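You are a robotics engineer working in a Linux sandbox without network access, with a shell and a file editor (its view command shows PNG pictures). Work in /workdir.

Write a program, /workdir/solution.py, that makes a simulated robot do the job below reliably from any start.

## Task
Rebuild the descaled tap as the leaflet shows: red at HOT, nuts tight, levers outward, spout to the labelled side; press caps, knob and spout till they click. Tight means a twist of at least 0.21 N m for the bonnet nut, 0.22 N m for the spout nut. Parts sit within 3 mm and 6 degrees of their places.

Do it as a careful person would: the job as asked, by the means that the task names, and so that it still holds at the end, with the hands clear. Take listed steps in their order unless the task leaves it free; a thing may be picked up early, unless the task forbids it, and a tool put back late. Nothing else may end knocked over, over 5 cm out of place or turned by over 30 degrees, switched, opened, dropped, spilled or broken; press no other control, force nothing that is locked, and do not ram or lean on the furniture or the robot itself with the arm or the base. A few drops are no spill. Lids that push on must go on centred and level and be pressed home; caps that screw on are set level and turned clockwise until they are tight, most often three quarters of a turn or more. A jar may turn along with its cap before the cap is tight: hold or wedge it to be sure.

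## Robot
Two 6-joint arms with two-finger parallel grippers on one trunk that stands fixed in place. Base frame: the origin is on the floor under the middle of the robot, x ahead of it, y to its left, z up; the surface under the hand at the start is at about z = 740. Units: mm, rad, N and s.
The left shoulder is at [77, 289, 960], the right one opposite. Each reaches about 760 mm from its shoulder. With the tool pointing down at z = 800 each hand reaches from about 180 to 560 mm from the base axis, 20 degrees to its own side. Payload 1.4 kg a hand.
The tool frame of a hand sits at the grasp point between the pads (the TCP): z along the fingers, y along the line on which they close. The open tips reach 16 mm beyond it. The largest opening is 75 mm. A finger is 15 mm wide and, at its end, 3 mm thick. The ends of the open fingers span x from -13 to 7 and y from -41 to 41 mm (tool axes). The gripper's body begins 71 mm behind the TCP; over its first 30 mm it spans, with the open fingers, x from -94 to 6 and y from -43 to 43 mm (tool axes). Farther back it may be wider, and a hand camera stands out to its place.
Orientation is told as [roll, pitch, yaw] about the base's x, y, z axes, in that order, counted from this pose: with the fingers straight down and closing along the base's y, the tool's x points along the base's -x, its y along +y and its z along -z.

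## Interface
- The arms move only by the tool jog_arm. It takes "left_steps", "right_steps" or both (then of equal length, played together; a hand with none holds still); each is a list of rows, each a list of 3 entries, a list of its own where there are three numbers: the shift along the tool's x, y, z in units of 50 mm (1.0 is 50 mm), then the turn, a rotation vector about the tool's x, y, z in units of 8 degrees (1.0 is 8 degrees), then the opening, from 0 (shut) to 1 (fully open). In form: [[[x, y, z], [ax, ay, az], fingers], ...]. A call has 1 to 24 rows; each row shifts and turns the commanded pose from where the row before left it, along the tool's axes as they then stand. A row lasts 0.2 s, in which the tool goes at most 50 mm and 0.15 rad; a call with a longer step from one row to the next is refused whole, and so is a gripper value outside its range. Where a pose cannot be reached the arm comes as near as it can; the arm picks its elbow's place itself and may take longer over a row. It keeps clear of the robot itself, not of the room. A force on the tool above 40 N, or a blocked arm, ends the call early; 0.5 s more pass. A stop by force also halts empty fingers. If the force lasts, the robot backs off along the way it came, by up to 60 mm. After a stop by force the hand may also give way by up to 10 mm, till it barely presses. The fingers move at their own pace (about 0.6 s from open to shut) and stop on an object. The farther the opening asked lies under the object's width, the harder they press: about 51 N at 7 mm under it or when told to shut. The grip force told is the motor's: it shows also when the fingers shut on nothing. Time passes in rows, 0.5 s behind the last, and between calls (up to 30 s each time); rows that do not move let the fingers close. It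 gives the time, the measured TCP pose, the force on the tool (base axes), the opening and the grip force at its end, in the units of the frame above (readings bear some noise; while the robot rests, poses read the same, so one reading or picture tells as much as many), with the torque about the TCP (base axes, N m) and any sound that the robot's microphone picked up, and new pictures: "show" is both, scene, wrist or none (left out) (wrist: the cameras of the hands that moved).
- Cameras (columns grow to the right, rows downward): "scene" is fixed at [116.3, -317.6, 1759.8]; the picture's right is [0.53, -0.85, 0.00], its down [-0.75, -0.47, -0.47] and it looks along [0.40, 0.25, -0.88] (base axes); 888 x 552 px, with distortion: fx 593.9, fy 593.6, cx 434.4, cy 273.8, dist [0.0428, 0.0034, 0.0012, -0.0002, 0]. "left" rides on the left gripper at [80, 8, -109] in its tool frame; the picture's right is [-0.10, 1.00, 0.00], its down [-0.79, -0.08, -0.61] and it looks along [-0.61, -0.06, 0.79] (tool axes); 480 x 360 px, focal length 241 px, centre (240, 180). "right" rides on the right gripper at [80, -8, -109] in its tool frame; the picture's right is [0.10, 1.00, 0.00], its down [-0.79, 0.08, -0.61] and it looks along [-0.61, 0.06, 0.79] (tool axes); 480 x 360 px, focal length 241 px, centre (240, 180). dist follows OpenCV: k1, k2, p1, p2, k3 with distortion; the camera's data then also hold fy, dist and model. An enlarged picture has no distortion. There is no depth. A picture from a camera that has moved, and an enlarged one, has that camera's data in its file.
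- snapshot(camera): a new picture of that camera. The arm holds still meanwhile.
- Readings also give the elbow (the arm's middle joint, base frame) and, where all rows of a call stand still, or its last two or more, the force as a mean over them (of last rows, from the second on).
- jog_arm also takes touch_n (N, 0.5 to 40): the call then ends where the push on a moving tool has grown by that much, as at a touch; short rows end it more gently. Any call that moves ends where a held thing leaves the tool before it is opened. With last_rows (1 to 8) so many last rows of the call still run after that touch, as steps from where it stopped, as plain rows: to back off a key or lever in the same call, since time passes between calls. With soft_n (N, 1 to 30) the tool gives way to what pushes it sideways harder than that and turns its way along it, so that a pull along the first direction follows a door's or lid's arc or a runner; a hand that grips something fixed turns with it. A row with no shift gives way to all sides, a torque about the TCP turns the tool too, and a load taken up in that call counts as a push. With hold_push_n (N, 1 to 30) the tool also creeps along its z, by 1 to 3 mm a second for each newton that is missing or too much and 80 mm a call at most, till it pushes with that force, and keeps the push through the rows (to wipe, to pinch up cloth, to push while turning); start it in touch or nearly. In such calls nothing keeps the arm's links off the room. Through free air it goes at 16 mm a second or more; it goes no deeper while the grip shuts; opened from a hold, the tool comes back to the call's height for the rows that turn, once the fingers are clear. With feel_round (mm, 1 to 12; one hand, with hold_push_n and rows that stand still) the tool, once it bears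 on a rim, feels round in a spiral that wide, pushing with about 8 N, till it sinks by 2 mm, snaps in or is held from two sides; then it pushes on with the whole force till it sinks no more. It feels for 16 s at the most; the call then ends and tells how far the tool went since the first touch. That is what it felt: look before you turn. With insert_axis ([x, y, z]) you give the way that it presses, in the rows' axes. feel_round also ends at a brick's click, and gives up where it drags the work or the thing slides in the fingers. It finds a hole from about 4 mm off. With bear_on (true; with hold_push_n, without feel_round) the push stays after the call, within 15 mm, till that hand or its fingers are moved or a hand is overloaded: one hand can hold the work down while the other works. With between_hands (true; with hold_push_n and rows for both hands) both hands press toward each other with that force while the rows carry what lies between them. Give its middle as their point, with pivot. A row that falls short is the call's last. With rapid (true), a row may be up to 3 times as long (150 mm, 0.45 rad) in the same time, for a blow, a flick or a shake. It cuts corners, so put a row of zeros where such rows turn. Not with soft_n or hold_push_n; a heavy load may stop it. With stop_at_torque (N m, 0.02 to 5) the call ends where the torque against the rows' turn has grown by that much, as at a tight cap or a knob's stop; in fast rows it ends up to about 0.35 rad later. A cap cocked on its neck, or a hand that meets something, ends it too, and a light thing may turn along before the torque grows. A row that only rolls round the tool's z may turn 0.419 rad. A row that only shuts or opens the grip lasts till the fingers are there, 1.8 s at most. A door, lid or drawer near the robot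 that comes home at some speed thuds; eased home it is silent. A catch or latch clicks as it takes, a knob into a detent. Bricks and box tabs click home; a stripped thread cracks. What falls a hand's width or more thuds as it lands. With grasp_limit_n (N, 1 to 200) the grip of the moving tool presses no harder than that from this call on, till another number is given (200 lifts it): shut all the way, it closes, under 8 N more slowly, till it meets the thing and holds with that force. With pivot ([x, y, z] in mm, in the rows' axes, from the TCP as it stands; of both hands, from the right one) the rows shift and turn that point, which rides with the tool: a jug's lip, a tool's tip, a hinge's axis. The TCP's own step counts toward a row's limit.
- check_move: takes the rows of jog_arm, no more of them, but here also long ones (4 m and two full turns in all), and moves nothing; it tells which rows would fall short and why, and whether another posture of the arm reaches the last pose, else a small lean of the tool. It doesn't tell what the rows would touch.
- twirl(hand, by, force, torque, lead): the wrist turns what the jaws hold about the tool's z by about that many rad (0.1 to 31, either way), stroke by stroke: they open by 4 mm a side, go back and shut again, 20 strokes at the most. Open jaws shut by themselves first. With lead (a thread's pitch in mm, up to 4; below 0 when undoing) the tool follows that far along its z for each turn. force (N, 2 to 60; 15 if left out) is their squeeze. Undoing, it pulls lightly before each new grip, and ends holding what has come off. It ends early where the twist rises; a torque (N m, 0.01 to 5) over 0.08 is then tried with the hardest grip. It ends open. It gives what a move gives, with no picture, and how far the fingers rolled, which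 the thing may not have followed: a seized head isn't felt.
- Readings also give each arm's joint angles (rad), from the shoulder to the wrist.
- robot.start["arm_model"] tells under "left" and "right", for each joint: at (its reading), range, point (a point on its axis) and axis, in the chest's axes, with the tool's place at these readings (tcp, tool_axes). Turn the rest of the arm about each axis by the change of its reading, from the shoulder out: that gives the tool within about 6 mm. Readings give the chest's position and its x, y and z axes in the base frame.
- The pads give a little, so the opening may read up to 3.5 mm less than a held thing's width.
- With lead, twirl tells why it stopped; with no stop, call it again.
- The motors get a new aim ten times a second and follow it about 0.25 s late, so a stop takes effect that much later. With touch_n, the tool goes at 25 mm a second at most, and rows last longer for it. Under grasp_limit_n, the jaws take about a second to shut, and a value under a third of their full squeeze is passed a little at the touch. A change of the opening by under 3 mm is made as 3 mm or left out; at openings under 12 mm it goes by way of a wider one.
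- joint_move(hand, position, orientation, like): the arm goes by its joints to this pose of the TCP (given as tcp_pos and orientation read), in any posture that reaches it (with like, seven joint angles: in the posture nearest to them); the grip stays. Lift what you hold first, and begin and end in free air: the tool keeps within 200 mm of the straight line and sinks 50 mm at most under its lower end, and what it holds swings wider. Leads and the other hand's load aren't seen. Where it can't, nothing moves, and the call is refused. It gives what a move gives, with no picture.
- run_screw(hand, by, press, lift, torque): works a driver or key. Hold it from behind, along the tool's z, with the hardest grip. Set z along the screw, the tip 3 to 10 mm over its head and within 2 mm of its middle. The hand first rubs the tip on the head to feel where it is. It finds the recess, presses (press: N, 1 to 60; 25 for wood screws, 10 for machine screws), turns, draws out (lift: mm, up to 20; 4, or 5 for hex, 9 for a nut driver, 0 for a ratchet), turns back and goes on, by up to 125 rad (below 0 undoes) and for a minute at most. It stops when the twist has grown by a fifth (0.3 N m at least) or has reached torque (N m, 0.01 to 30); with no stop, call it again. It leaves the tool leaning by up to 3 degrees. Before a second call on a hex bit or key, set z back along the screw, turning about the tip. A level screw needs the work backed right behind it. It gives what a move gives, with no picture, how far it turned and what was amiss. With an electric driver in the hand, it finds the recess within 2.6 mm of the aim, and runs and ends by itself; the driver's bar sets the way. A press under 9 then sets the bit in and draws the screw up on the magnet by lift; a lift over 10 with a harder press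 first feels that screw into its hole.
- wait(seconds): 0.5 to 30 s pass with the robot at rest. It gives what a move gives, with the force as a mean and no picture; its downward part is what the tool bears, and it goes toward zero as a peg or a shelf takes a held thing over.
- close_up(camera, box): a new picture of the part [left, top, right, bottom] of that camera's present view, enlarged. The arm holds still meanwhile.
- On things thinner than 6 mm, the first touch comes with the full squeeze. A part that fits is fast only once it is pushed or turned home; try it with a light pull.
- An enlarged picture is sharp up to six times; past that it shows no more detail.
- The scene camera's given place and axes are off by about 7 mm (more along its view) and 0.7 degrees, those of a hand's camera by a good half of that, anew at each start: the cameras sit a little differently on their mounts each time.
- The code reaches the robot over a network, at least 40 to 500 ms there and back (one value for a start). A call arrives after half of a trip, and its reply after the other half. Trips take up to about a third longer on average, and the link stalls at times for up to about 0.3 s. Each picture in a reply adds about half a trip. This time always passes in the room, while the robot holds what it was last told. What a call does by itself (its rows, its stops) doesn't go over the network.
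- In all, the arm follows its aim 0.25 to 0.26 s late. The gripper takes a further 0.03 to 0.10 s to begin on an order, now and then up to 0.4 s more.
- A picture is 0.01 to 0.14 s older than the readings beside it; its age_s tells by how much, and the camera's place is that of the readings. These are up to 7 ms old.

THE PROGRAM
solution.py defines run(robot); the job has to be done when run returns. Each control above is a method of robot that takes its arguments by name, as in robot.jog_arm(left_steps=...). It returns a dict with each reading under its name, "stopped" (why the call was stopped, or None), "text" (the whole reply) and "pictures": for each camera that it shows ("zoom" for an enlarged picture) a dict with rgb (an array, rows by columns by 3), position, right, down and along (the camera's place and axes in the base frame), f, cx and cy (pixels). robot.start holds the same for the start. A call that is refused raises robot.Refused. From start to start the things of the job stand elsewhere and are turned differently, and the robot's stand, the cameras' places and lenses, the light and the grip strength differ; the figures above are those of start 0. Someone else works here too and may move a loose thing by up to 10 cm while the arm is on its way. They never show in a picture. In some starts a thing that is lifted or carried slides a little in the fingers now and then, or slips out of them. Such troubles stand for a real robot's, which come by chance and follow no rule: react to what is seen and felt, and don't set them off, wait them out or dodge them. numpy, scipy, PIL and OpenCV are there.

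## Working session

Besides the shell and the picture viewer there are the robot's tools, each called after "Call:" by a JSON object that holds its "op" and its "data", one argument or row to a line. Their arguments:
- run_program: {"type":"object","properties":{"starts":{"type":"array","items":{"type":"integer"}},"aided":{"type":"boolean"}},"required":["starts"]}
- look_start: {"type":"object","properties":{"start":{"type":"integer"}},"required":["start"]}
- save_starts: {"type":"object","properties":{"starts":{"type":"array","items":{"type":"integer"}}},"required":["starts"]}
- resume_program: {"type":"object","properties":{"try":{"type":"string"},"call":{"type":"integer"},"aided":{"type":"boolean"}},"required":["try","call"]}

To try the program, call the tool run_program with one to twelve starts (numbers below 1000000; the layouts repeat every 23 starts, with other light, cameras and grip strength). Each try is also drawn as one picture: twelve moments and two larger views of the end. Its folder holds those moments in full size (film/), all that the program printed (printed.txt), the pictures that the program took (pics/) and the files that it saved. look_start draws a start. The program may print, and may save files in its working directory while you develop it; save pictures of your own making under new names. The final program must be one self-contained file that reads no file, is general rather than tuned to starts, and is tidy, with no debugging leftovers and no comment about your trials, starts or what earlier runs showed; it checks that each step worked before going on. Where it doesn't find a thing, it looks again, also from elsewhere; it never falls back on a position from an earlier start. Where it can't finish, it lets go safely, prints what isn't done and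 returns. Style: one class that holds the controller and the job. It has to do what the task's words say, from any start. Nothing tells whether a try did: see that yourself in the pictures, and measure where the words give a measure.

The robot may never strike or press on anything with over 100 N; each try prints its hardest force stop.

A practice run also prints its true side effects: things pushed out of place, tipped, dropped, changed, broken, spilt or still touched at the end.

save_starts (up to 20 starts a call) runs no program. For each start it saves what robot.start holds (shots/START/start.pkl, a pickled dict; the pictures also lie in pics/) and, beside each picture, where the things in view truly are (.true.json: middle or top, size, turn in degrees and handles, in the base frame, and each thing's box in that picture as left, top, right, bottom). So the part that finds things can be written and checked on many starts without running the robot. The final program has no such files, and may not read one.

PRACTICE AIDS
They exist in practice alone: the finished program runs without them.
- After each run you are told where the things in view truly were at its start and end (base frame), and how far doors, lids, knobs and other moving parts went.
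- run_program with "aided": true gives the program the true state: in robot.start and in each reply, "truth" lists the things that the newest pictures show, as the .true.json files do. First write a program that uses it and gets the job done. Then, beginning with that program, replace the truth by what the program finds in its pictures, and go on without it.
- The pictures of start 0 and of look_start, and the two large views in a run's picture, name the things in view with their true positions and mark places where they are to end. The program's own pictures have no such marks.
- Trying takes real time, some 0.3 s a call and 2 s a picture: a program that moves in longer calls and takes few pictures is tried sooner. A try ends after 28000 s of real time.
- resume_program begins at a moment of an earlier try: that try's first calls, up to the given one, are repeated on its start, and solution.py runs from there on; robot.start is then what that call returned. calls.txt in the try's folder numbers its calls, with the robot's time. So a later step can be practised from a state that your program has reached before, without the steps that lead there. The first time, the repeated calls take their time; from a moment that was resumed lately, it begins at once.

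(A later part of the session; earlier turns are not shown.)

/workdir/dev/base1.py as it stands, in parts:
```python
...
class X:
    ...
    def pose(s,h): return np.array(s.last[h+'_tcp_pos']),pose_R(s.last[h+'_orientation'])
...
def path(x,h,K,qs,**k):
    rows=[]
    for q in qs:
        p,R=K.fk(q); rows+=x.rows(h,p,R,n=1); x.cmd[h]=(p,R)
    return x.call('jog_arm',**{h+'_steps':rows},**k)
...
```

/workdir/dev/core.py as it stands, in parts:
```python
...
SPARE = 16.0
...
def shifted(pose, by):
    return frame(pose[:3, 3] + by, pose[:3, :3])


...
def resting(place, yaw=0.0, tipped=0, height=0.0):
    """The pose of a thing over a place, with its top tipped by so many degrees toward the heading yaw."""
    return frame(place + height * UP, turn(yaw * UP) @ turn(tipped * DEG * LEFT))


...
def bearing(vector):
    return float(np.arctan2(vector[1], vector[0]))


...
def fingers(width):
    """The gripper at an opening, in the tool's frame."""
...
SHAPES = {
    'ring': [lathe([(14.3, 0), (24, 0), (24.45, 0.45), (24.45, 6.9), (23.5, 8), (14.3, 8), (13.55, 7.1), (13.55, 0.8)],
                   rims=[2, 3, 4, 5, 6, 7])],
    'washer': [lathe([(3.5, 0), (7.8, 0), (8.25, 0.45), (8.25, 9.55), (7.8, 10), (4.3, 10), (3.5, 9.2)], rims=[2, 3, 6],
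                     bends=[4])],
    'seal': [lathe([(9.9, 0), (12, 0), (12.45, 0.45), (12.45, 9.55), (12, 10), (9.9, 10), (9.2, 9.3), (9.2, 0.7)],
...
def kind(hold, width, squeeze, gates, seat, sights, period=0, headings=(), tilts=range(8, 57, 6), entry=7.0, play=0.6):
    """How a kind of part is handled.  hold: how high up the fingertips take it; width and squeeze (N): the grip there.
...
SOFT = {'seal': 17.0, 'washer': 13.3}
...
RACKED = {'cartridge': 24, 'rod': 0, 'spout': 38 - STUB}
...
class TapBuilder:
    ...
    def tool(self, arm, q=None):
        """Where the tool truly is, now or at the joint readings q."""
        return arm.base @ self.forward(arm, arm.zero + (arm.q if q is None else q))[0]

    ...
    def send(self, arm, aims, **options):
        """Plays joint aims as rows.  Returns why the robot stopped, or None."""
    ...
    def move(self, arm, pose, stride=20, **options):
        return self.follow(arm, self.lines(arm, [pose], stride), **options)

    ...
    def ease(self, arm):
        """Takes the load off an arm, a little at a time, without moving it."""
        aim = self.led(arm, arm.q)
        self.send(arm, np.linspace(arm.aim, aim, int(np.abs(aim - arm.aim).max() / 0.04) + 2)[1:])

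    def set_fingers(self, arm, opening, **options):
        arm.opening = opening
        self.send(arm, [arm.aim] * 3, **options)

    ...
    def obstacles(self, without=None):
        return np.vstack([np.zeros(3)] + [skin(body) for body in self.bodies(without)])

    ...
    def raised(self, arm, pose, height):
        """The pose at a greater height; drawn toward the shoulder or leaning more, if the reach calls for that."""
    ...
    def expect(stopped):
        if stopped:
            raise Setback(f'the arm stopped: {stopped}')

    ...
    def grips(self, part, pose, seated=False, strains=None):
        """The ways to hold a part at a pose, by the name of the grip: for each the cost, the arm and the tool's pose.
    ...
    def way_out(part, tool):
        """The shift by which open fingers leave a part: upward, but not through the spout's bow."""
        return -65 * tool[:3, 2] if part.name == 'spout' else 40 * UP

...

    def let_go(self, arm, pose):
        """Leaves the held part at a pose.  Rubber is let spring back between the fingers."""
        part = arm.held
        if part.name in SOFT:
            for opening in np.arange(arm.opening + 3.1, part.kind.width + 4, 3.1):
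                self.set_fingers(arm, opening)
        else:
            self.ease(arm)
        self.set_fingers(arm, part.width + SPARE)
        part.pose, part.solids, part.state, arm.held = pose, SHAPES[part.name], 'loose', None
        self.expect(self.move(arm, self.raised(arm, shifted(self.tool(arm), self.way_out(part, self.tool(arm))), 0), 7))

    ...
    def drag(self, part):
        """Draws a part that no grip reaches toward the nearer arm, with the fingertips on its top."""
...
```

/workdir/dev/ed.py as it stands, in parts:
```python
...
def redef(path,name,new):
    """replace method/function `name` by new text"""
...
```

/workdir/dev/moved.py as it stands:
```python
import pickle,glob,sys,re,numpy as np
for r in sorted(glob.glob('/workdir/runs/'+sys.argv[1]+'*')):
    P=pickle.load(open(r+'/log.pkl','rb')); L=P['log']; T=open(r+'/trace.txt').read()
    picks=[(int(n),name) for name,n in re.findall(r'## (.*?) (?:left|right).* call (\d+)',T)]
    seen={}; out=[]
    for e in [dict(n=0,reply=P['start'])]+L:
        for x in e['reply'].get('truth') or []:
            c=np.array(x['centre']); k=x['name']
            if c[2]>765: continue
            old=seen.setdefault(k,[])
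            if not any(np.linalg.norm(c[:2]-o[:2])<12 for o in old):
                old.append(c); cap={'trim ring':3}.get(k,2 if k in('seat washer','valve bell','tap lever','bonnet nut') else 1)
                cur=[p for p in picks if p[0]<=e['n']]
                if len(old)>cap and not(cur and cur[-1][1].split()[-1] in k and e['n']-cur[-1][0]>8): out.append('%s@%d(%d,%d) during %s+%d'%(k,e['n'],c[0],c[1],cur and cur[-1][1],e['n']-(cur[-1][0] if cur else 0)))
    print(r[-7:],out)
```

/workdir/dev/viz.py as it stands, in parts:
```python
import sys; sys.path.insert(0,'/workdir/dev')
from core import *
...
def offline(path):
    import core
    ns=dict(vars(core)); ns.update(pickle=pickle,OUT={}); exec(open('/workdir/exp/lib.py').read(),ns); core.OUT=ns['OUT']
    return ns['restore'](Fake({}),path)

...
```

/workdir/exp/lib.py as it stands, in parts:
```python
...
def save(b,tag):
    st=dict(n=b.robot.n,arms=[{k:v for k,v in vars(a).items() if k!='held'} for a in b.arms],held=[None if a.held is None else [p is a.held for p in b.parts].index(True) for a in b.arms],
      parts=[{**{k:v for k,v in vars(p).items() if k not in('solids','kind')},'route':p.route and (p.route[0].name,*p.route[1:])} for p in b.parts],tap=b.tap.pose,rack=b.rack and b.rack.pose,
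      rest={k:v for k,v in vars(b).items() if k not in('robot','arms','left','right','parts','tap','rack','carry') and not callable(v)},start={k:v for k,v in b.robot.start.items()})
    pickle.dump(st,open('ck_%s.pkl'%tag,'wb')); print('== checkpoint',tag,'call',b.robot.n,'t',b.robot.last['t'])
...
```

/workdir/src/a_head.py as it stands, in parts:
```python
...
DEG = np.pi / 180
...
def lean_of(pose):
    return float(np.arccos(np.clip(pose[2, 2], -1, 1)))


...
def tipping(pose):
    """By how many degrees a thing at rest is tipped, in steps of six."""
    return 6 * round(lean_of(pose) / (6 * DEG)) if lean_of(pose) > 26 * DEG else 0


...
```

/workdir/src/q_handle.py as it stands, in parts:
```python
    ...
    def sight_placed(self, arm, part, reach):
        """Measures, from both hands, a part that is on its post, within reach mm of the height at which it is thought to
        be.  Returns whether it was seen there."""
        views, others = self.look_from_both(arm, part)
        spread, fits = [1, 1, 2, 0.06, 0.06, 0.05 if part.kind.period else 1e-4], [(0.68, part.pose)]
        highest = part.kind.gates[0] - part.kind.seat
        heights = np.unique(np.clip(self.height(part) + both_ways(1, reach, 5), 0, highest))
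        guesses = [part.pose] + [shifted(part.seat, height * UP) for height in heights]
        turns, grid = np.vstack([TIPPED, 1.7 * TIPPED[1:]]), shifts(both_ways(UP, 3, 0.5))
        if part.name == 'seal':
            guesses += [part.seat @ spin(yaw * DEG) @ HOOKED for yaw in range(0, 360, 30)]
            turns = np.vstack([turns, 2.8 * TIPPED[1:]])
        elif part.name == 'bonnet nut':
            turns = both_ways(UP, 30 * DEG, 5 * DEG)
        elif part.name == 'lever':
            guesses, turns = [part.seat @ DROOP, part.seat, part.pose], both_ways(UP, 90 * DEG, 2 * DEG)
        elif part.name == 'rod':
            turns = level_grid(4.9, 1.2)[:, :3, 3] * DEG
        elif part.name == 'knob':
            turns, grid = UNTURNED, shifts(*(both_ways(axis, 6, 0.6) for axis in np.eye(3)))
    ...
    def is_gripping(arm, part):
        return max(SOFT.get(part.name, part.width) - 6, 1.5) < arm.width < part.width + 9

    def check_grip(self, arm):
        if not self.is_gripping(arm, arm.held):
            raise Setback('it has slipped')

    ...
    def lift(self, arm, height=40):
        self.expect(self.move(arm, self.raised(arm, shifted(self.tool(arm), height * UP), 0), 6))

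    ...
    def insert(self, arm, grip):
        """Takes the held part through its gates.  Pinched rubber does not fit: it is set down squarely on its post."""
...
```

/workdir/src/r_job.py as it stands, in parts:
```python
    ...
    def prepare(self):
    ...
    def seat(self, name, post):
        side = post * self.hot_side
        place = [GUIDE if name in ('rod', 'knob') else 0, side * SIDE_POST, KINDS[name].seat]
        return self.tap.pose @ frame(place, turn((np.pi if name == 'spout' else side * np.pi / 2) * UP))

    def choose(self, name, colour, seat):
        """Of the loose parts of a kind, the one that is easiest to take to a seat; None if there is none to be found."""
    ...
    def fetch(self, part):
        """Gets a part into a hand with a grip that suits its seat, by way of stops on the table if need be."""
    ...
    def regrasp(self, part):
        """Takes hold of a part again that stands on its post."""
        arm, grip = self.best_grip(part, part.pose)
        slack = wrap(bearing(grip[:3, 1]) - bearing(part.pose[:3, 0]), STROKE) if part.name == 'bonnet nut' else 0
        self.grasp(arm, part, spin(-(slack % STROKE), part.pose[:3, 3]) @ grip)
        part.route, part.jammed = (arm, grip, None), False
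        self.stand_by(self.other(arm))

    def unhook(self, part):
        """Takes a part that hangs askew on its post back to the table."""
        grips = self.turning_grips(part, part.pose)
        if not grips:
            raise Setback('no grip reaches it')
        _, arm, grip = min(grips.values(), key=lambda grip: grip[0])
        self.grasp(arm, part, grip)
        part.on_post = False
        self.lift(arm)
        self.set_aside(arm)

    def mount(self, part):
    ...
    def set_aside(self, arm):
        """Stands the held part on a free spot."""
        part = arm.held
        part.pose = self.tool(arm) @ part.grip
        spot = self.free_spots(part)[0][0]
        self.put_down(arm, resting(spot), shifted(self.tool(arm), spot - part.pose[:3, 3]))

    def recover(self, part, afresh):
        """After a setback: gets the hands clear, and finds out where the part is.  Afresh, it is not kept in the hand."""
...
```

```bash
cd /workdir && python3 - <<'E'
import sys; sys.path.insert(0,'/workdir/dev'); from ed import *
sub('src/q_handle.py',"return max(SOFT.get(part.name, part.width) - 6, 1.5) < arm.width < part.width + 9","return max(SOFT.get(part.name, part.width) - 6, 1.5) < arm.width < part.width + 9 and arm.grip > 1")
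sub('src/q_handle.py',"for yaw in range(0, 360, 30)]\n            turns = np.vstack([turns, 2.8","for yaw in range(0, 360, 20)]\n            turns = np.vstack([turns, 2.8")
E
cat > exp/seal.py <<'E'
def main(spy):
    b=TapBuilder(spy); b.prepare(); k0=int(abs(spy.start['left_tcp_pos'][0])*10)%2
    def truth():
        t=[x for x in spy.last['truth'] if 'seal' in x['name']]
        return '%d/%d'%(t[0]['tilt'],t[0]['centre'][2]-820) if t else '?'
    for trial in range(8):
        if spy.last['t']>1500: break
        v='FG'[(trial+k0)%2]; part=b.choose('seal',None,b.seat('seal',0))
        try: b.fetch(part)
        except Setback as s:
            print('fetch',s); b.recover(part,True); part=b.choose('seal',None,b.seat('seal',0)); b.fetch(part)
        arm,grip,_=part.route
        b.insert(arm,grip); b.ease(arm); seq=[]
        for o in {'F':[20.1,23.2,26.3],'G':[21.4,24.5,27.6]}[v]:
            arm.opening=o; b.send(arm,[arm.aim]*4); seq.append(truth()+'@%.1f'%arm.width)
        b.set_fingers(arm,41)
        part.solids,part.state,arm.held=SHAPES['seal'],'loose',None
        b.lift(arm,40); seen=b.sight_placed(arm,part,15)
        print('%s:%s'%(v,truth())+('' if seen else '!')); print('  RES',v,seq,lean_of(part.pose)/DEG)
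        if not seen: break
        for k in range(4):
            save(b,'u%d'%spy.n)
            try:
                if tipping(part.pose):
                    before=truth(); b.unhook(part); print('U',before,'>',truth())
                else:
                    b.regrasp(part); part.on_post=False; b.lift(part.route[0]); b.check_grip(part.route[0]); b.set_aside(part.route[0]); print('L',truth())
                break
            except Setback as s:
                print('x',str(s)[:14],truth()); b.recover(part,True)
                if not part.on_post: break
        else: break
        part.tried=[]
E
python3 - <<'E'
import sys; sys.path.insert(0,'/workdir/dev'); from ed import *
sub('src/r_job.py',"        part.on_post = False\n        self.lift(arm)\n        self.set_aside(arm)","        part.on_post = False\n        self.lift(arm)\n        self.check_grip(arm)\n        self.set_aside(arm)")
E
dev/mk.sh exp/lib.py exp/seal.py
```

```text
(no output)
```

Call:
{"op": "run_program", "data": {
  "starts": [69,70,71,72,73,74,75,76,77,78,79,80],
  "aided": true
}}

```text
start 69: the program ran to its end; ended at 1241 s after 643 calls; force stops 0; side effects: none; picture: runs/056_start69/film.png
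truly, at the start (base frame, mm): trim ring middle [369.0, -192.0, 744.0], turned -80.0 degrees; trim ring middle [371.0, -320.0, 744.0], turned -101.0 degrees; trim ring middle [384.0, -412.0, 744.0], turned -81.0 degrees; seat washer middle [444.0, 128.0, 745.0], turned -129.0 degrees; red cartridge middle [585.0, 220.0, 791.0], turned -90.0 degrees; valve bell middle [466.0, -293.0, 761.0], turned -101.0 degrees; tap lever middle [586.0, -317.0, 746.0], turned -84.0 degrees; seat washer middle [404.0, 152.0, 745.0], turned -96.0 degrees; blue cartridge middle [585.0, 275.0, 791.0], turned -90.0 degrees; valve bell middle [478.0, -440.0, 761.0], turned -72.0 degrees; tap lever middle [613.0, -439.0, 746.0], turned -103.0 degrees; spout seal middle [362.0, 84.0, 745.0], turned -57.0 degrees; lift rod middle [585.0, 165.0, 785.0], turned -90.0 degrees; bonnet nut middle [483.0, 173.0, 747.0], turned -93.0 degrees; red index cap middle [537.0, -397.0, 746.0], turned -108.0 degrees; bonnet nut middle [518.0, 233.0, 747.0], turned -111.0 degrees
truly, at the end (base frame, mm): trim ring middle [369.0, -192.0, 744.0], turned -80.0 degrees; trim ring middle [371.0, -320.0, 744.0], turned -101.0 degrees; trim ring middle [384.0, -412.0, 744.0], turned -81.0 degrees; seat washer middle [444.0, 128.0, 745.0], turned -129.0 degrees; red cartridge middle [585.0, 220.0, 791.0], turned -90.0 degrees; valve bell middle [466.0, -293.0, 761.0], turned -101.0 degrees; tap lever middle [586.0, -317.0, 746.0], turned -84.0 degrees; seat washer middle [404.0, 152.0, 745.0], turned -96.0 degrees; blue cartridge middle [585.0, 275.0, 791.0], turned -90.0 degrees; valve bell middle [478.0, -440.0, 761.0], turned -72.0 degrees; tap lever middle [613.0, -439.0, 746.0], turned -103.0 degrees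; spout seal middle [374.0, 20.0, 745.0], turned 61.0 degrees; lift rod middle [585.0, 165.0, 785.0], turned -90.0 degrees; bonnet nut middle [483.0, 173.0, 747.0], turned -93.0 degrees; red index cap middle [537.0, -397.0, 746.0], turned -108.0 degrees; bonnet nut middle [518.0, 233.0, 747.0], turned -111.0 degrees
F:9/3 | L 0/-75 | G:4/4 | L 0/-75 | F:13/2 | x the arm stoppe 2/21 | G:7/3 | L 0/-75 | F:23/1 | L 0/-75 | G:2/4 | L 0/-75 | F:12/3 | L 0/-75 | G:9/3 | L 0/-75
calls 643 sim t 1240.7 real 1134 cpu 140

start 70: the program ran to its end; ended at 1223 s after 632 calls; force stops 0; side effects: none; picture: runs/056_start70/film.png
truly, at the start (base frame, mm): trim ring middle [373.0, -230.0, 744.0], turned -107.0 degrees; trim ring middle [363.0, -357.0, 744.0], turned -91.0 degrees; trim ring middle [411.0, -479.0, 744.0], turned -71.0 degrees; seat washer middle [353.0, 28.0, 745.0], turned -93.0 degrees; red cartridge middle [585.0, 220.0, 791.0], turned -90.0 degrees; valve bell middle [587.0, -268.0, 761.0], turned -83.0 degrees; tap lever middle [673.0, -278.0, 746.0], turned -60.0 degrees; seat washer middle [402.0, 138.0, 745.0], turned -100.0 degrees; blue cartridge middle [585.0, 275.0, 791.0], turned -90.0 degrees; valve bell middle [464.0, -372.0, 761.0], turned -80.0 degrees; tap lever middle [622.0, -400.0, 746.0], turned -102.0 degrees; spout seal middle [397.0, 54.0, 745.0], turned -74.0 degrees; lift rod middle [585.0, 165.0, 785.0], turned -90.0 degrees; bonnet nut middle [476.0, 181.0, 747.0], turned -130.0 degrees; red index cap middle [537.0, -374.0, 746.0], turned -54.0 degrees; bonnet nut middle [461.0, 275.0, 747.0], turned -109.0 degrees
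truly, at the end (base frame, mm): trim ring middle [373.0, -230.0, 744.0], turned -107.0 degrees; trim ring middle [363.0, -357.0, 744.0], turned -91.0 degrees; trim ring middle [411.0, -479.0, 744.0], turned -71.0 degrees; seat washer middle [353.0, 28.0, 745.0], turned -93.0 degrees; red cartridge middle [585.0, 220.0, 791.0], turned -90.0 degrees; valve bell middle [587.0, -268.0, 761.0], turned -83.0 degrees; tap lever middle [673.0, -278.0, 746.0], turned -60.0 degrees; seat washer middle [402.0, 138.0, 745.0], turned -100.0 degrees; blue cartridge middle [585.0, 275.0, 791.0], turned -90.0 degrees; valve bell middle [464.0, -372.0, 761.0], turned -80.0 degrees; tap lever middle [622.0, -400.0, 746.0], turned -102.0 degrees; spout seal middle [387.0, -54.0, 745.0], turned -171.0 degrees; bonnet nut middle [476.0, 181.0, 747.0], turned -130.0 degrees; red index cap middle [537.0, -374.0, 746.0], turned -54.0 degrees; bonnet nut middle [461.0, 275.0, 747.0], turned -109.0 degrees; blue index cap middle [521.0, -332.0, 746.0], turned -94.0 degrees
F:11/3 | L 0/-75 | G:2/4 | L 0/-75 | F:8/3 | L 0/-75 | G:2/4 | L 0/-75 | F:9/3 | L 0/-75 | G:4/4 | L 0/-75 | F:11/3 | L 0/-75 | G:2/4 | L 0/-75
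calls 632 sim t 1222.8 real 1114 cpu 141

start 71: the program ran to its end; ended at 1322 s after 679 calls; force stops 0; side effects: none; picture: runs/056_start71/film.png
truly, at the start (base frame, mm): trim ring middle [372.0, -281.0, 744.0], turned -95.0 degrees; trim ring middle [384.0, -354.0, 744.0], turned -68.0 degrees; trim ring middle [389.0, -428.0, 744.0], turned -91.0 degrees; seat washer middle [360.0, 155.0, 745.0], turned -118.0 degrees; red cartridge middle [585.0, 220.0, 791.0], turned -90.0 degrees; valve bell middle [467.0, -313.0, 761.0], turned -100.0 degrees; tap lever middle [640.0, -301.0, 746.0], turned -110.0 degrees; seat washer middle [365.0, 201.0, 745.0], turned -69.0 degrees; blue cartridge middle [585.0, 275.0, 791.0], turned -90.0 degrees; valve bell middle [474.0, -417.0, 761.0], turned -106.0 degrees; tap lever middle [586.0, -469.0, 746.0], turned -95.0 degrees; spout seal middle [362.0, -52.0, 745.0], turned -80.0 degrees; bonnet nut middle [474.0, 178.0, 747.0], turned -80.0 degrees; red index cap middle [582.0, -399.0, 746.0], turned -109.0 degrees; bonnet nut middle [459.0, 291.0, 747.0], turned -118.0 degrees; blue index cap middle [533.0, -345.0, 746.0], turned -70.0 degrees
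truly, at the end (base frame, mm): trim ring middle [372.0, -281.0, 744.0], turned -95.0 degrees; trim ring middle [384.0, -354.0, 744.0], turned -68.0 degrees; trim ring middle [389.0, -428.0, 744.0], turned -91.0 degrees; seat washer middle [360.0, 155.0, 745.0], turned -118.0 degrees; red cartridge middle [585.0, 220.0, 791.0], turned -90.0 degrees; valve bell middle [467.0, -313.0, 761.0], turned -100.0 degrees; tap lever middle [640.0, -301.0, 746.0], turned -110.0 degrees; seat washer middle [365.0, 201.0, 745.0], turned -69.0 degrees; blue cartridge middle [585.0, 275.0, 791.0], turned -90.0 degrees; valve bell middle [474.0, -417.0, 761.0], turned -106.0 degrees; tap lever middle [586.0, -469.0, 746.0], turned -95.0 degrees; spout seal middle [371.0, 2.0, 745.0], turned 118.0 degrees; red index cap middle [582.0, -399.0, 746.0], turned -109.0 degrees; bonnet nut middle [459.0, 291.0, 747.0], turned -118.0 degrees; blue index cap middle [533.0, -345.0, 746.0], turned -70.0 degrees; spout nut middle [432.0, -494.0, 760.0], turned -71.0 degrees
G:8/3 | L 0/-75 | F:21/2 | L 0/-75 | G:40/0 | U 40/0 > 0/-75 | F:11/3 | L 0/-75 | G:18/2 | L 0/-75 | F:25/1 | L 0/-75 | G:28/1 | U 28/1 > 0/-75 | F:26/1 | L 0/-75
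calls 679 sim t 1322.4 real 1167 cpu 145

start 72: the program ran to its end; ended at 1716 s after 674 calls; force stops 0; side effects: none; picture: runs/056_start72/film.png
truly, at the start (base frame, mm): trim ring middle [398.0, -146.0, 744.0], turned -117.0 degrees; trim ring middle [378.0, -332.0, 744.0], turned -69.0 degrees; trim ring middle [364.0, -454.0, 744.0], turned -86.0 degrees; seat washer middle [378.0, 158.0, 745.0], turned -77.0 degrees; red cartridge middle [585.0, 220.0, 791.0], turned -90.0 degrees; valve bell middle [458.0, -272.0, 761.0], turned -86.0 degrees; tap lever middle [630.0, -273.0, 746.0], turned -88.0 degrees; seat washer middle [404.0, 97.0, 745.0], turned -121.0 degrees; blue cartridge middle [585.0, 275.0, 791.0], turned -90.0 degrees; valve bell middle [463.0, -377.0, 761.0], turned -128.0 degrees; tap lever middle [688.0, -367.0, 746.0], turned -109.0 degrees; spout seal middle [360.0, -12.0, 745.0], turned -68.0 degrees; lift rod middle [585.0, 165.0, 785.0], turned -90.0 degrees; bonnet nut middle [465.0, 180.0, 747.0], turned -93.0 degrees; red index cap middle [402.0, -262.0, 746.0], turned -74.0 degrees; bonnet nut middle [385.0, 242.0, 747.0], turned -121.0 degrees
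truly, at the end (base frame, mm): trim ring middle [398.0, -146.0, 744.0], turned -117.0 degrees; trim ring middle [378.0, -332.0, 744.0], turned -69.0 degrees; trim ring middle [364.0, -454.0, 744.0], turned -86.0 degrees; seat washer middle [378.0, 158.0, 745.0], turned -77.0 degrees; red cartridge middle [585.0, 220.0, 791.0], turned -90.0 degrees; valve bell middle [458.0, -272.0, 761.0], turned -86.0 degrees; tap lever middle [630.0, -273.0, 746.0], turned -88.0 degrees; seat washer middle [404.0, 97.0, 745.0], turned -121.0 degrees; blue cartridge middle [585.0, 275.0, 791.0], turned -90.0 degrees; valve bell middle [463.0, -377.0, 761.0], turned -128.0 degrees; tap lever middle [688.0, -367.0, 746.0], turned -109.0 degrees; spout seal middle [523.0, -118.0, 803.0], turned -168.0 degrees; bonnet nut middle [465.0, 180.0, 747.0], turned -93.0 degrees; red index cap middle [402.0, -262.0, 746.0], turned -74.0 degrees; bonnet nut middle [385.0, 242.0, 747.0], turned -121.0 degrees; blue index cap middle [539.0, -284.0, 746.0], turned -108.0 degrees
F:13/2 | L 0/-75 | G:8/3 | L 0/-75 | F:9/3 | x the fingers mi 60/-3 | Traceback (most recent call last): | File "solution.py", line 2280, in run | File "solution.py", line 2331, in main | File "solution.py", line 2101, in fetch | AttributeError: 'NoneType' object has no attribute 'state'
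calls 674 sim t 1715.5 real 1320 cpu 287

start 73: the program ran to its end; ended at 366 s after 116 calls; force stops 0; side effects: none; picture: runs/056_start73/film.png
truly, at the start (base frame, mm): trim ring middle [406.0, -224.0, 744.0], turned -99.0 degrees; trim ring middle [378.0, -322.0, 744.0], turned -89.0 degrees; trim ring middle [421.0, -468.0, 744.0], turned -68.0 degrees; seat washer middle [407.0, 106.0, 745.0], turned -110.0 degrees; red cartridge middle [585.0, 220.0, 791.0], turned -90.0 degrees; valve bell middle [456.0, -318.0, 761.0], turned -94.0 degrees; tap lever middle [654.0, -234.0, 746.0], turned -107.0 degrees; seat washer middle [395.0, 159.0, 745.0], turned -57.0 degrees; blue cartridge middle [585.0, 275.0, 791.0], turned -90.0 degrees; valve bell middle [466.0, -394.0, 761.0], turned -99.0 degrees; tap lever middle [647.0, -447.0, 746.0], turned -127.0 degrees; spout seal middle [421.0, 46.0, 745.0], turned -59.0 degrees; lift rod middle [585.0, 165.0, 785.0], turned -90.0 degrees; bonnet nut middle [490.0, 169.0, 747.0], turned -106.0 degrees; red index cap middle [553.0, -404.0, 746.0], turned -92.0 degrees; bonnet nut middle [437.0, 271.0, 747.0], turned -120.0 degrees
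truly, at the end (base frame, mm): trim ring middle [406.0, -224.0, 744.0], turned -99.0 degrees; trim ring middle [378.0, -322.0, 744.0], turned -89.0 degrees; trim ring middle [421.0, -468.0, 744.0], turned -68.0 degrees; seat washer middle [407.0, 106.0, 745.0], turned -110.0 degrees; red cartridge middle [585.0, 220.0, 791.0], turned -90.0 degrees; valve bell middle [456.0, -318.0, 761.0], turned -94.0 degrees; tap lever middle [654.0, -234.0, 746.0], turned -107.0 degrees; blue cartridge middle [585.0, 275.0, 791.0], turned -90.0 degrees; valve bell middle [466.0, -394.0, 761.0], turned -99.0 degrees; tap lever middle [647.0, -447.0, 746.0], turned -127.0 degrees; spout seal middle [506.0, 96.0, 745.0], turned -33.0 degrees; lift rod middle [585.0, 165.0, 785.0], turned -90.0 degrees; bonnet nut middle [490.0, 169.0, 747.0], turned -106.0 degrees; red index cap middle [553.0, -404.0, 746.0], turned -92.0 degrees; blue index cap middle [533.0, -327.0, 746.0], turned -83.0 degrees; spout nut middle [521.0, -477.0, 760.0], turned -102.0 degrees
fetch it is not where it was | Traceback (most recent call last): | File "solution.py", line 2331, in main | File "solution.py", line 2109, in fetch | File "solution.py", line 1672, in grasp | <run_path>.Setback: it is not where it was |  | During handling of the above exception, another exception occurred: |  | Traceback (most recent call last): | File "solution.py", line 2280, in run | File "solution.py", line 2333, in main | File "solution.py", line 2106, in fetch | File "solution.py", line 1735, in drag | <run_path>.Setback: no grip reaches it
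calls 116 sim t 363.0 real 528 cpu 90

start 74: the program ran to its end; ended at 409 s after 146 calls; force stops 0; side effects: none; picture: runs/056_start74/film.png
truly, at the start (base frame, mm): trim ring middle [374.0, -210.0, 744.0], turned -93.0 degrees; trim ring middle [388.0, -364.0, 744.0], turned -84.0 degrees; trim ring middle [405.0, -453.0, 744.0], turned -75.0 degrees; seat washer middle [420.0, 91.0, 745.0], turned -67.0 degrees; red cartridge middle [585.0, 220.0, 791.0], turned -90.0 degrees; valve bell middle [471.0, -296.0, 761.0], turned -105.0 degrees; tap lever middle [610.0, -320.0, 746.0], turned -115.0 degrees; seat washer middle [389.0, 213.0, 745.0], turned -73.0 degrees; blue cartridge middle [585.0, 275.0, 791.0], turned -90.0 degrees; valve bell middle [483.0, -419.0, 761.0], turned -103.0 degrees; tap lever middle [596.0, -455.0, 746.0], turned -119.0 degrees; spout seal middle [356.0, 32.0, 745.0], turned -78.0 degrees; lift rod middle [585.0, 165.0, 785.0], turned -90.0 degrees; bonnet nut middle [502.0, 175.0, 747.0], turned -80.0 degrees; red index cap middle [599.0, -241.0, 746.0], turned -62.0 degrees; bonnet nut middle [387.0, 261.0, 747.0], turned -94.0 degrees
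truly, at the end (base frame, mm): trim ring middle [374.0, -210.0, 744.0], turned -93.0 degrees; trim ring middle [388.0, -364.0, 744.0], turned -84.0 degrees; trim ring middle [405.0, -453.0, 744.0], turned -75.0 degrees; seat washer middle [420.0, 91.0, 745.0], turned -67.0 degrees; red cartridge middle [585.0, 220.0, 791.0], turned -90.0 degrees; valve bell middle [471.0, -296.0, 761.0], turned -105.0 degrees; tap lever middle [610.0, -320.0, 746.0], turned -115.0 degrees; blue cartridge middle [585.0, 275.0, 791.0], turned -90.0 degrees; valve bell middle [483.0, -419.0, 761.0], turned -103.0 degrees; tap lever middle [596.0, -455.0, 746.0], turned -119.0 degrees; spout seal middle [542.0, -84.0, 800.0], turned -20.0 degrees; lift rod middle [585.0, 165.0, 785.0], turned -90.0 degrees; bonnet nut middle [502.0, 175.0, 747.0], turned -80.0 degrees; red index cap middle [599.0, -241.0, 746.0], turned -62.0 degrees; blue index cap middle [493.0, -352.0, 746.0], turned -74.0 degrees; spout nut middle [495.0, -517.0, 760.0], turned -106.0 degrees
G:153/-20!
calls 146 sim t 407.9 real 554 cpu 86

start 75: the program ran to its end; ended at 1335 s after 636 calls; force stops 0; side effects: none; picture: runs/056_start75/film.png
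truly, at the start (base frame, mm): trim ring middle [383.0, -271.0, 744.0], turned -58.0 degrees; trim ring middle [367.0, -350.0, 744.0], turned -99.0 degrees; trim ring middle [372.0, -433.0, 744.0], turned -73.0 degrees; seat washer middle [382.0, 63.0, 745.0], turned -99.0 degrees; red cartridge middle [585.0, 220.0, 791.0], turned -90.0 degrees; valve bell middle [480.0, -318.0, 761.0], turned -86.0 degrees; tap lever middle [604.0, -273.0, 746.0], turned -53.0 degrees; seat washer middle [375.0, 212.0, 745.0], turned -101.0 degrees; blue cartridge middle [585.0, 275.0, 791.0], turned -90.0 degrees; valve bell middle [455.0, -396.0, 761.0], turned -85.0 degrees; tap lever middle [684.0, -421.0, 746.0], turned -102.0 degrees; spout seal middle [419.0, 105.0, 745.0], turned -100.0 degrees; lift rod middle [585.0, 165.0, 785.0], turned -90.0 degrees; bonnet nut middle [464.0, 183.0, 747.0], turned -113.0 degrees; red index cap middle [525.0, -403.0, 746.0], turned -74.0 degrees; bonnet nut middle [437.0, 284.0, 747.0], turned -92.0 degrees
truly, at the end (base frame, mm): trim ring middle [383.0, -271.0, 744.0], turned -58.0 degrees; trim ring middle [367.0, -350.0, 744.0], turned -99.0 degrees; trim ring middle [372.0, -433.0, 744.0], turned -73.0 degrees; seat washer middle [413.0, 120.0, 745.0], turned -97.0 degrees; red cartridge middle [585.0, 220.0, 791.0], turned -90.0 degrees; valve bell middle [480.0, -318.0, 761.0], turned -86.0 degrees; tap lever middle [604.0, -273.0, 746.0], turned -53.0 degrees; seat washer middle [375.0, 212.0, 745.0], turned -101.0 degrees; blue cartridge middle [585.0, 275.0, 791.0], turned -90.0 degrees; valve bell middle [455.0, -396.0, 761.0], turned -85.0 degrees; tap lever middle [684.0, -421.0, 746.0], turned -102.0 degrees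; spout seal middle [374.0, -28.0, 745.0], turned 129.0 degrees; bonnet nut middle [464.0, 183.0, 747.0], turned -113.0 degrees; red index cap middle [525.0, -403.0, 746.0], turned -74.0 degrees; bonnet nut middle [437.0, 284.0, 747.0], turned -92.0 degrees; blue index cap middle [539.0, -281.0, 746.0], turned -75.0 degrees
F:10/3 | L 0/-75 | G:33/0 | U 33/0 > 0/-75 | F:9/3 | L 0/-75 | G:21/1 | L 0/-75 | F:40/0 | U 40/0 > 0/-75 | G:26/1 | U 26/1 > 0/-75 | F:10/3 | L 0/-75 | G:15/2 | L 0/-75
calls 636 sim t 1334.8 real 1139 cpu 139

start 76: the program ran to its end; ended at 948 s after 467 calls; force stops 0; side effects: tap seal is still touched; picture: runs/056_start76/film.png
truly, at the start (base frame, mm): trim ring middle [372.0, -146.0, 744.0], turned -100.0 degrees; trim ring middle [377.0, -278.0, 744.0], turned -93.0 degrees; trim ring middle [364.0, -396.0, 744.0], turned -83.0 degrees; seat washer middle [368.0, 144.0, 745.0], turned -63.0 degrees; red cartridge middle [585.0, 220.0, 791.0], turned -90.0 degrees; valve bell middle [463.0, -280.0, 761.0], turned -93.0 degrees; tap lever middle [581.0, -304.0, 746.0], turned -96.0 degrees; seat washer middle [424.0, 119.0, 745.0], turned -66.0 degrees; blue cartridge middle [585.0, 275.0, 791.0], turned -90.0 degrees; valve bell middle [470.0, -414.0, 761.0], turned -92.0 degrees; tap lever middle [634.0, -413.0, 746.0], turned -90.0 degrees; spout seal middle [406.0, 22.0, 745.0], turned -77.0 degrees; lift rod middle [585.0, 165.0, 785.0], turned -90.0 degrees; bonnet nut middle [513.0, 203.0, 747.0], turned -105.0 degrees; red index cap middle [520.0, -352.0, 746.0], turned -78.0 degrees; bonnet nut middle [455.0, 233.0, 747.0], turned -81.0 degrees
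truly, at the end (base frame, mm): trim ring middle [372.0, -146.0, 744.0], turned -100.0 degrees; trim ring middle [377.0, -278.0, 744.0], turned -93.0 degrees; trim ring middle [364.0, -396.0, 744.0], turned -83.0 degrees; red cartridge middle [585.0, 220.0, 791.0], turned -90.0 degrees; valve bell middle [463.0, -280.0, 761.0], turned -93.0 degrees; tap lever middle [581.0, -304.0, 746.0], turned -96.0 degrees; seat washer middle [424.0, 119.0, 745.0], turned -66.0 degrees; blue cartridge middle [585.0, 275.0, 791.0], turned -90.0 degrees; valve bell middle [470.0, -414.0, 761.0], turned -92.0 degrees; tap lever middle [634.0, -413.0, 746.0], turned -90.0 degrees; spout seal middle [521.0, -96.0, 841.0], turned 129.0 degrees; lift rod middle [585.0, 165.0, 785.0], turned -90.0 degrees; bonnet nut middle [513.0, 203.0, 747.0], turned -105.0 degrees; red index cap middle [520.0, -352.0, 746.0], turned -78.0 degrees; bonnet nut middle [455.0, 233.0, 747.0], turned -81.0 degrees; blue index cap middle [655.0, -206.0, 746.0], turned -83.0 degrees
G:12/3 | L 0/-75 | F:6/3 | L 0/-75 | G:24/1 | L 0/-75 | F:23/1 | L 0/-75 | G:39/0 | U 39/0 > 0/-75 | Traceback (most recent call last): | File "solution.py", line 2280, in run | File "solution.py", line 2335, in main | File "solution.py", line 1802, in insert | File "solution.py", line 1776, in line_up | File "solution.py", line 1058, in expect | <run_path>.Setback: the arm stopped: stopped in row 1 (right hand): the held thing left th
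calls 467 sim t 947.9 real 913 cpu 128

start 77: the program ran to its end; ended at 1275 s after 635 calls; force stops 0; side effects: none; picture: runs/056_start77/film.png
truly, at the start (base frame, mm): trim ring middle [389.0, -277.0, 744.0], turned -92.0 degrees; trim ring middle [382.0, -348.0, 744.0], turned -96.0 degrees; trim ring middle [376.0, -450.0, 744.0], turned -76.0 degrees; seat washer middle [371.0, 58.0, 745.0], turned -115.0 degrees; red cartridge middle [585.0, 220.0, 791.0], turned -90.0 degrees; valve bell middle [407.0, -190.0, 761.0], turned -75.0 degrees; tap lever middle [589.0, -262.0, 746.0], turned -114.0 degrees; seat washer middle [460.0, 237.0, 745.0], turned -61.0 degrees; blue cartridge middle [585.0, 275.0, 791.0], turned -90.0 degrees; valve bell middle [463.0, -330.0, 761.0], turned -109.0 degrees; tap lever middle [646.0, -420.0, 746.0], turned -71.0 degrees; spout seal middle [416.0, 43.0, 745.0], turned -76.0 degrees; lift rod middle [585.0, 165.0, 785.0], turned -90.0 degrees; bonnet nut middle [490.0, 179.0, 747.0], turned -113.0 degrees; red index cap middle [529.0, -398.0, 746.0], turned -73.0 degrees; bonnet nut middle [383.0, 250.0, 747.0], turned -112.0 degrees
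truly, at the end (base frame, mm): trim ring middle [389.0, -277.0, 744.0], turned -92.0 degrees; trim ring middle [382.0, -348.0, 744.0], turned -96.0 degrees; trim ring middle [376.0, -450.0, 744.0], turned -76.0 degrees; seat washer middle [371.0, 58.0, 745.0], turned -115.0 degrees; red cartridge middle [585.0, 220.0, 791.0], turned -90.0 degrees; valve bell middle [410.0, -130.0, 761.0], turned -80.0 degrees; tap lever middle [589.0, -262.0, 746.0], turned -114.0 degrees; seat washer middle [460.0, 237.0, 745.0], turned -61.0 degrees; blue cartridge middle [585.0, 275.0, 791.0], turned -90.0 degrees; valve bell middle [463.0, -330.0, 761.0], turned -109.0 degrees; tap lever middle [646.0, -420.0, 746.0], turned -71.0 degrees; spout seal middle [370.0, -24.0, 745.0], turned 123.0 degrees; lift rod middle [585.0, 165.0, 785.0], turned -90.0 degrees; bonnet nut middle [490.0, 179.0, 747.0], turned -113.0 degrees; red index cap middle [529.0, -398.0, 746.0], turned -73.0 degrees; bonnet nut middle [383.0, 250.0, 747.0], turned -112.0 degrees
G:17/1 | L 0/-75 | F:6/3 | L 0/-75 | G:29/0 | U 29/0 > 0/-75 | F:9/3 | L 0/-75 | G:25/1 | L 0/-75 | F:29/0 | U 29/0 > 0/-75 | G:15/2 | L 0/-75 | F:29/0 | U 29/0 > 0/-75
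calls 635 sim t 1275.3 real 1114 cpu 141

start 78: the program ran to its end; ended at 1185 s after 629 calls; force stops 0; side effects: none; picture: runs/056_start78/film.png
truly, at the start (base frame, mm): trim ring middle [394.0, -260.0, 744.0], turned -94.0 degrees; trim ring middle [432.0, -346.0, 744.0], turned -78.0 degrees; trim ring middle [374.0, -425.0, 744.0], turned -106.0 degrees; seat washer middle [463.0, 193.0, 745.0], turned -121.0 degrees; red cartridge middle [585.0, 220.0, 791.0], turned -90.0 degrees; valve bell middle [387.0, -184.0, 761.0], turned -84.0 degrees; tap lever middle [597.0, -286.0, 746.0], turned -114.0 degrees; seat washer middle [378.0, 146.0, 745.0], turned -109.0 degrees; blue cartridge middle [585.0, 275.0, 791.0], turned -90.0 degrees; valve bell middle [483.0, -421.0, 761.0], turned -88.0 degrees; tap lever middle [631.0, -457.0, 746.0], turned -128.0 degrees; spout seal middle [429.0, -3.0, 745.0], turned -87.0 degrees; lift rod middle [585.0, 165.0, 785.0], turned -90.0 degrees; bonnet nut middle [443.0, 64.0, 747.0], turned -84.0 degrees; red index cap middle [620.0, -381.0, 746.0], turned -52.0 degrees; bonnet nut middle [415.0, 280.0, 747.0], turned -92.0 degrees
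truly, at the end (base frame, mm): trim ring middle [394.0, -260.0, 744.0], turned -94.0 degrees; trim ring middle [432.0, -346.0, 744.0], turned -78.0 degrees; trim ring middle [374.0, -425.0, 744.0], turned -106.0 degrees; seat washer middle [463.0, 193.0, 745.0], turned -121.0 degrees; red cartridge middle [585.0, 220.0, 791.0], turned -90.0 degrees; valve bell middle [387.0, -184.0, 761.0], turned -84.0 degrees; tap lever middle [597.0, -286.0, 746.0], turned -114.0 degrees; seat washer middle [378.0, 146.0, 745.0], turned -109.0 degrees; blue cartridge middle [585.0, 275.0, 791.0], turned -90.0 degrees; valve bell middle [483.0, -421.0, 761.0], turned -88.0 degrees; tap lever middle [631.0, -457.0, 746.0], turned -128.0 degrees; spout seal middle [368.0, -11.0, 745.0], turned -169.0 degrees; lift rod middle [585.0, 165.0, 785.0], turned -90.0 degrees; bonnet nut middle [443.0, 64.0, 747.0], turned -84.0 degrees; red index cap middle [620.0, -381.0, 746.0], turned -52.0 degrees; bonnet nut middle [415.0, 280.0, 747.0], turned -92.0 degrees
G:31/0 | U 31/0 > 0/-75 | F:8/3 | L 0/-75 | G:9/3 | L 0/-75 | F:21/2 | L 0/-75 | G:11/3 | L 0/-75 | F:26/1 | L 0/-75 | G:29/0 | U 29/0 > 0/-75 | F:8/3 | L 0/-75
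calls 629 sim t 1185.4 real 1085 cpu 144

start 79: the program ran to its end; ended at 1341 s after 659 calls; force stops 0; side effects: none; picture: runs/056_start79/film.png
truly, at the start (base frame, mm): trim ring middle [398.0, -164.0, 744.0], turned -67.0 degrees; trim ring middle [375.0, -358.0, 744.0], turned -106.0 degrees; trim ring middle [395.0, -459.0, 744.0], turned -76.0 degrees; seat washer middle [381.0, 133.0, 745.0], turned -70.0 degrees; red cartridge middle [585.0, 220.0, 791.0], turned -90.0 degrees; valve bell middle [461.0, -276.0, 761.0], turned -89.0 degrees; tap lever middle [613.0, -253.0, 746.0], turned -107.0 degrees; seat washer middle [489.0, 204.0, 745.0], turned -74.0 degrees; blue cartridge middle [585.0, 275.0, 791.0], turned -90.0 degrees; valve bell middle [479.0, -398.0, 761.0], turned -105.0 degrees; tap lever middle [584.0, -389.0, 746.0], turned -93.0 degrees; spout seal middle [421.0, 90.0, 745.0], turned -110.0 degrees; lift rod middle [585.0, 165.0, 785.0], turned -90.0 degrees; bonnet nut middle [444.0, 178.0, 747.0], turned -96.0 degrees; red index cap middle [625.0, -353.0, 746.0], turned -86.0 degrees; bonnet nut middle [449.0, 290.0, 747.0], turned -125.0 degrees
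truly, at the end (base frame, mm): 
G:6/3 | x the arm stoppe 12/9 | F:10/3 | L 0/-75 | G:27/1 | U 27/1 > 0/-75 | F:9/3 | x the arm stoppe 2/5 | fetch it is not where it was | G:178/3 | L ? | F:155/1 | L 180/-75 | G:175/3 | L 180/-75 | F:171/3 | x the arm stoppe 166/21
calls 659 sim t 1341.2 real 1168 cpu 145

start 80: the program ran to its end; ended at 1367 s after 641 calls; force stops 0; side effects: none; picture: runs/056_start80/film.png
truly, at the start (base frame, mm): trim ring middle [439.0, -279.0, 744.0], turned -92.0 degrees; trim ring middle [405.0, -359.0, 744.0], turned -84.0 degrees; trim ring middle [382.0, -438.0, 744.0], turned -98.0 degrees; seat washer middle [372.0, 21.0, 745.0], turned -84.0 degrees; red cartridge middle [585.0, 220.0, 791.0], turned -90.0 degrees; valve bell middle [407.0, -206.0, 761.0], turned -93.0 degrees; tap lever middle [631.0, -253.0, 746.0], turned -112.0 degrees; seat washer middle [350.0, 102.0, 745.0], turned -100.0 degrees; blue cartridge middle [585.0, 275.0, 791.0], turned -90.0 degrees; valve bell middle [471.0, -435.0, 761.0], turned -103.0 degrees; tap lever middle [635.0, -431.0, 746.0], turned -119.0 degrees; spout seal middle [446.0, 162.0, 745.0], turned -86.0 degrees; lift rod middle [585.0, 165.0, 785.0], turned -90.0 degrees; bonnet nut middle [497.0, 172.0, 747.0], turned -93.0 degrees; red index cap middle [477.0, -375.0, 746.0], turned -88.0 degrees; bonnet nut middle [441.0, 250.0, 747.0], turned -124.0 degrees
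truly, at the end (base frame, mm): trim ring middle [439.0, -279.0, 744.0], turned -92.0 degrees; trim ring middle [405.0, -359.0, 744.0], turned -84.0 degrees; trim ring middle [382.0, -438.0, 744.0], turned -98.0 degrees; seat washer middle [372.0, 21.0, 745.0], turned -84.0 degrees; red cartridge middle [585.0, 220.0, 791.0], turned -90.0 degrees; valve bell middle [407.0, -206.0, 761.0], turned -93.0 degrees; tap lever middle [631.0, -253.0, 746.0], turned -112.0 degrees; seat washer middle [350.0, 102.0, 745.0], turned -100.0 degrees; blue cartridge middle [585.0, 275.0, 791.0], turned -90.0 degrees; valve bell middle [471.0, -435.0, 761.0], turned -103.0 degrees; tap lever middle [635.0, -431.0, 746.0], turned -119.0 degrees; spout seal middle [544.0, -83.0, 800.0], turned 65.0 degrees; lift rod middle [585.0, 165.0, 785.0], turned -90.0 degrees; bonnet nut middle [497.0, 172.0, 747.0], turned -93.0 degrees; red index cap middle [477.0, -375.0, 746.0], turned -88.0 degrees; blue index cap middle [492.0, -274.0, 746.0], turned -123.0 degrees
F:9/3 | L 0/-75 | G:42/0 | U 42/0 > 0/-75 | F:8/3 | L 0/-75 | G:22/1 | L 0/-75 | F:11/3 | L 0/-75 | G:6/3 | L 0/-75 | F:8/3 | L 0/-75 | G:152/-20!
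calls 641 sim t 1366.1 real 1191 cpu 151
```

```bash
cd /workdir && tail -32 runs/056_start73/trace.txt | cut -c1-160 | head -16; python3 dev/slips.py 054; cat dev/slips.py
```

```text
    tap seen 0.81 [-0.44  2.32 -0.42]
    tap seen 0.74 [0.24 0.21 0.9 ]
== checkpoint cal call 101 t 320.3
## seal right  tipped 0 ('right', 20, 0) yaw 43 22 call 101
fetch it is not where it was
    found seal  [508.   87.5 744.4] 0 0 1.77
Traceback (most recent call last):
  File "solution.py", line 2331, in main
    try: b.fetch(part)
         ~~~~~~~^^^^^^
  File "solution.py", line 2109, in fetch
    self.grasp(route[0], part, taking)
    ~~~~~~~~~~^^^^^^^^^^^^^^^^^^^^^^^^
  File "solution.py", line 1672, in grasp
    raise Setback('it is not where it was')
<run_path>.Setback: it is not where it was
054_start25 887 right row 8 / 17 calls since grasp 2 grasp z 769.0 w 34.6 f 40.0 from [ 429. -497.  804.] to [ 431. -497.  924.] dt 5.5 step 17.0 ['heard: thud, thud']
054_start27 750 left row 6 / 9 calls since grasp 1 grasp z 761.3 w 31.5 f 37.0 from [492. 170. 761.] to [494. 170. 798.] dt 1.8 step 5.8 []
054_start30 249 right row 5 / 5 calls since grasp 11 grasp z 763.5 w 17.3 f 4.0 from [520. -95. 842.] to [522. -94. 842.] dt 29.7 step 0.0 []
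import pickle,glob,sys,numpy as np,re
np.set_printoptions(precision=0,suppress=True,linewidth=200)
for r in sorted(glob.glob('/workdir/runs/'+sys.argv[1]+'*')):
    L=pickle.load(open(r+'/log.pkl','rb'))['log']
    for i,e in enumerate(L):
        s=e['reply'].get('stopped') or ''
        if 'left the tool' in s:
            hand='left' if 'left_steps' in e['args'] else 'right'; rows=e['args'][hand+'_steps']; prev=[x for x in L[:i] if hand+'_width' in x['reply']]
            k=max(j for j,x in enumerate(prev) if 'grasp_limit_n' in x['args']) if 'grasp_limit_n' not in e['args'] else None
            if k is None: continue
            row=int(re.search(r'row (\d+)',s).group(1))
            print(r[-11:],e['n'],hand,'row',row,'/',len(rows),'calls since grasp',len(prev)-k,'grasp z',prev[k]['reply'][hand+'_tcp_pos'][2],'w',prev[k]['reply'][hand+'_width'],'f',prev[k]['reply'][hand+'_grasp_force'],'from',np.array(prev[-1]['reply'][hand+'_tcp_pos']),'to',np.array(e['reply'][hand+'_tcp_pos']),'dt',round(e['reply']['t']-prev[k]['reply']['t'],1),'step',round(50*np.linalg.norm(rows[row-1][0]),1),re.findall('heard.*',e['reply']['text']))
```

View /workdir/runs/056_start73/film.png

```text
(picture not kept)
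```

```bash
cd /workdir && python3 dev/moved.py 054 | cut -c1-260; python3 dev/moved.py 053 | cut -c1-260;  python3 dev/moved.py 050 | cut -c1-260; python3 dev/moved.py 056 | cut -c1-120
```

```text
start23 []
start24 []
start25 []
start26 []
start27 []
start28 ['trim ring@105(411,-249) during ring+5']
start29 []
start30 ['bonnet nut@751(492,251) during bonnet nut+5', 'bonnet nut@752(486,263) during bonnet nut+6']
start31 []
start32 []
start33 []
start34 []
_start0 []
_start2 []
_start3 ['bonnet nut@600(363,144) during bonnet nut+0']
_start4 []
_start6 ['red cartridge@3217(660,258) during rod+13', 'red cartridge@3218(679,276) during rod+14', 'red cartridge@3219(743,233) during rod+15', 'red cartridge@3220(731,207) during rod+16']
_start8 []
_start0 []
_start1 []
_start2 []
_start5 []
_start6 []
_start7 []
start69 []
start70 []
start71 []
start72 []
start73 ['spout seal@105(506,96) during seal+4']
start74 []
start75 ['seat washer@118(413,120) during seal+15']
start76 []
start77 ['valve bell@100(410,-129) during []+100']
start78 []
start79 []
start80 []
```

```bash
cd /workdir && python3 - <<'E'
import sys; sys.path.insert(0,'/workdir/dev'); from ed import *
redef('src/q_handle.py','let_go','''
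    def let_go(self, arm, pose):
        """Leaves the held part at a pose.  Rubber is let spring back between the fingers."""
        part = arm.held
        self.ease(arm)
        for opening in np.arange(arm.opening + 3.1, part.kind.width + 4, 3.1) if part.name in SOFT else ():
            self.set_fingers(arm, opening)
        self.set_fingers(arm, part.width + SPARE)
        part.pose, part.solids, part.state, arm.held = pose, SHAPES[part.name], 'loose', None
        self.expect(self.move(arm, self.raised(arm, shifted(self.tool(arm), self.way_out(part, self.tool(arm))), 0), 7))
''')
sub('src/m_motion.py',"self.send(arm, [arm.aim] * 3, **options)","self.send(arm, [arm.aim] * 4, **options)")
E
cat > dev/reach.py <<'E'
from viz import *
import core,sys
name=sys.argv[1]; run=sys.argv[2] if len(sys.argv)>2 else '056_start73'
b=offline('runs/%s/ck_cal.pkl'%run); part=[p for p in b.parts if p.name==name][0]
for p in b.parts:
    if p.name not in RACKED and p is not part: p.state='lost'
O=b.tap.pose[:3,3]-[520,-100,740]; tree=cKDTree(b.obstacles(part)[b.obstacles(part)[:,2]<790][:,:2])
print(np.round([p.pose[:3,3]-O for p in b.parts if p.name in RACKED]), bearing(b.parts[-1].pose[:3,0])/DEG)
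class Stop(Exception): pass
def stop(*a): raise Stop
b.make_room=stop
ys=list(range(400,-620,-20))
for x in range(760,300,-20):
    s=''
    for y in ys:
        part.pose=resting(np.array([x,y,740.])+O)
        if tree.query(part.pose[:2,3])[0]<part.kind.width/2+1: s+='#'; continue
        if b.grips(part,part.pose): s+='.'; continue
        try: b.drag(part)
        except Stop: s+='d'
        except Setback: s+='X'
    print(x,s,flush=True)
E
dev/mk.sh; timeout 570 python3 dev/reach.py seal
```

```text
[[579. 226. 764.]
 [580. 281. 765.]
 [581. 171. 738.]
 [579. 117. 744.]] -179.64009722865512
760 XXXXXXXXXXXXXXXXXXXXXXXXXXXXXXXXddddddddddXXXXXXXXX
740 dddddddXXXXXXXXXXXXXXXXXXXXdddddd......dddddddXXXXX
720 ......dXXXXXXXXXXXXXXXXXXXXXXd..............dddddXX
700 ........XXXXXXXXXXXXXXXXXXXX...................dddd
680 ..........dXXXXXXdXXXXXXXXX.......................d
660 .............dXXXX.X.XXXXXX........................
640 ............dXXXX....XXdXX.........................
620 ......ddddddXXXXXX....ddd..........................
600 ....d############X..ddd............................
580 ....d############X###############..................
560 .....############X###############..................
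540 ............dXXXXX###############..................
520 .............XXXXX###############..................
500 .............XXXXX###############..................
480 .............dXX..###############..................
460 ..............dd..###############..................
440 ...................................................
420 ...................................................
400 ...................................................
380 ...................................................
360 ...................................................
340 ...................................................
```

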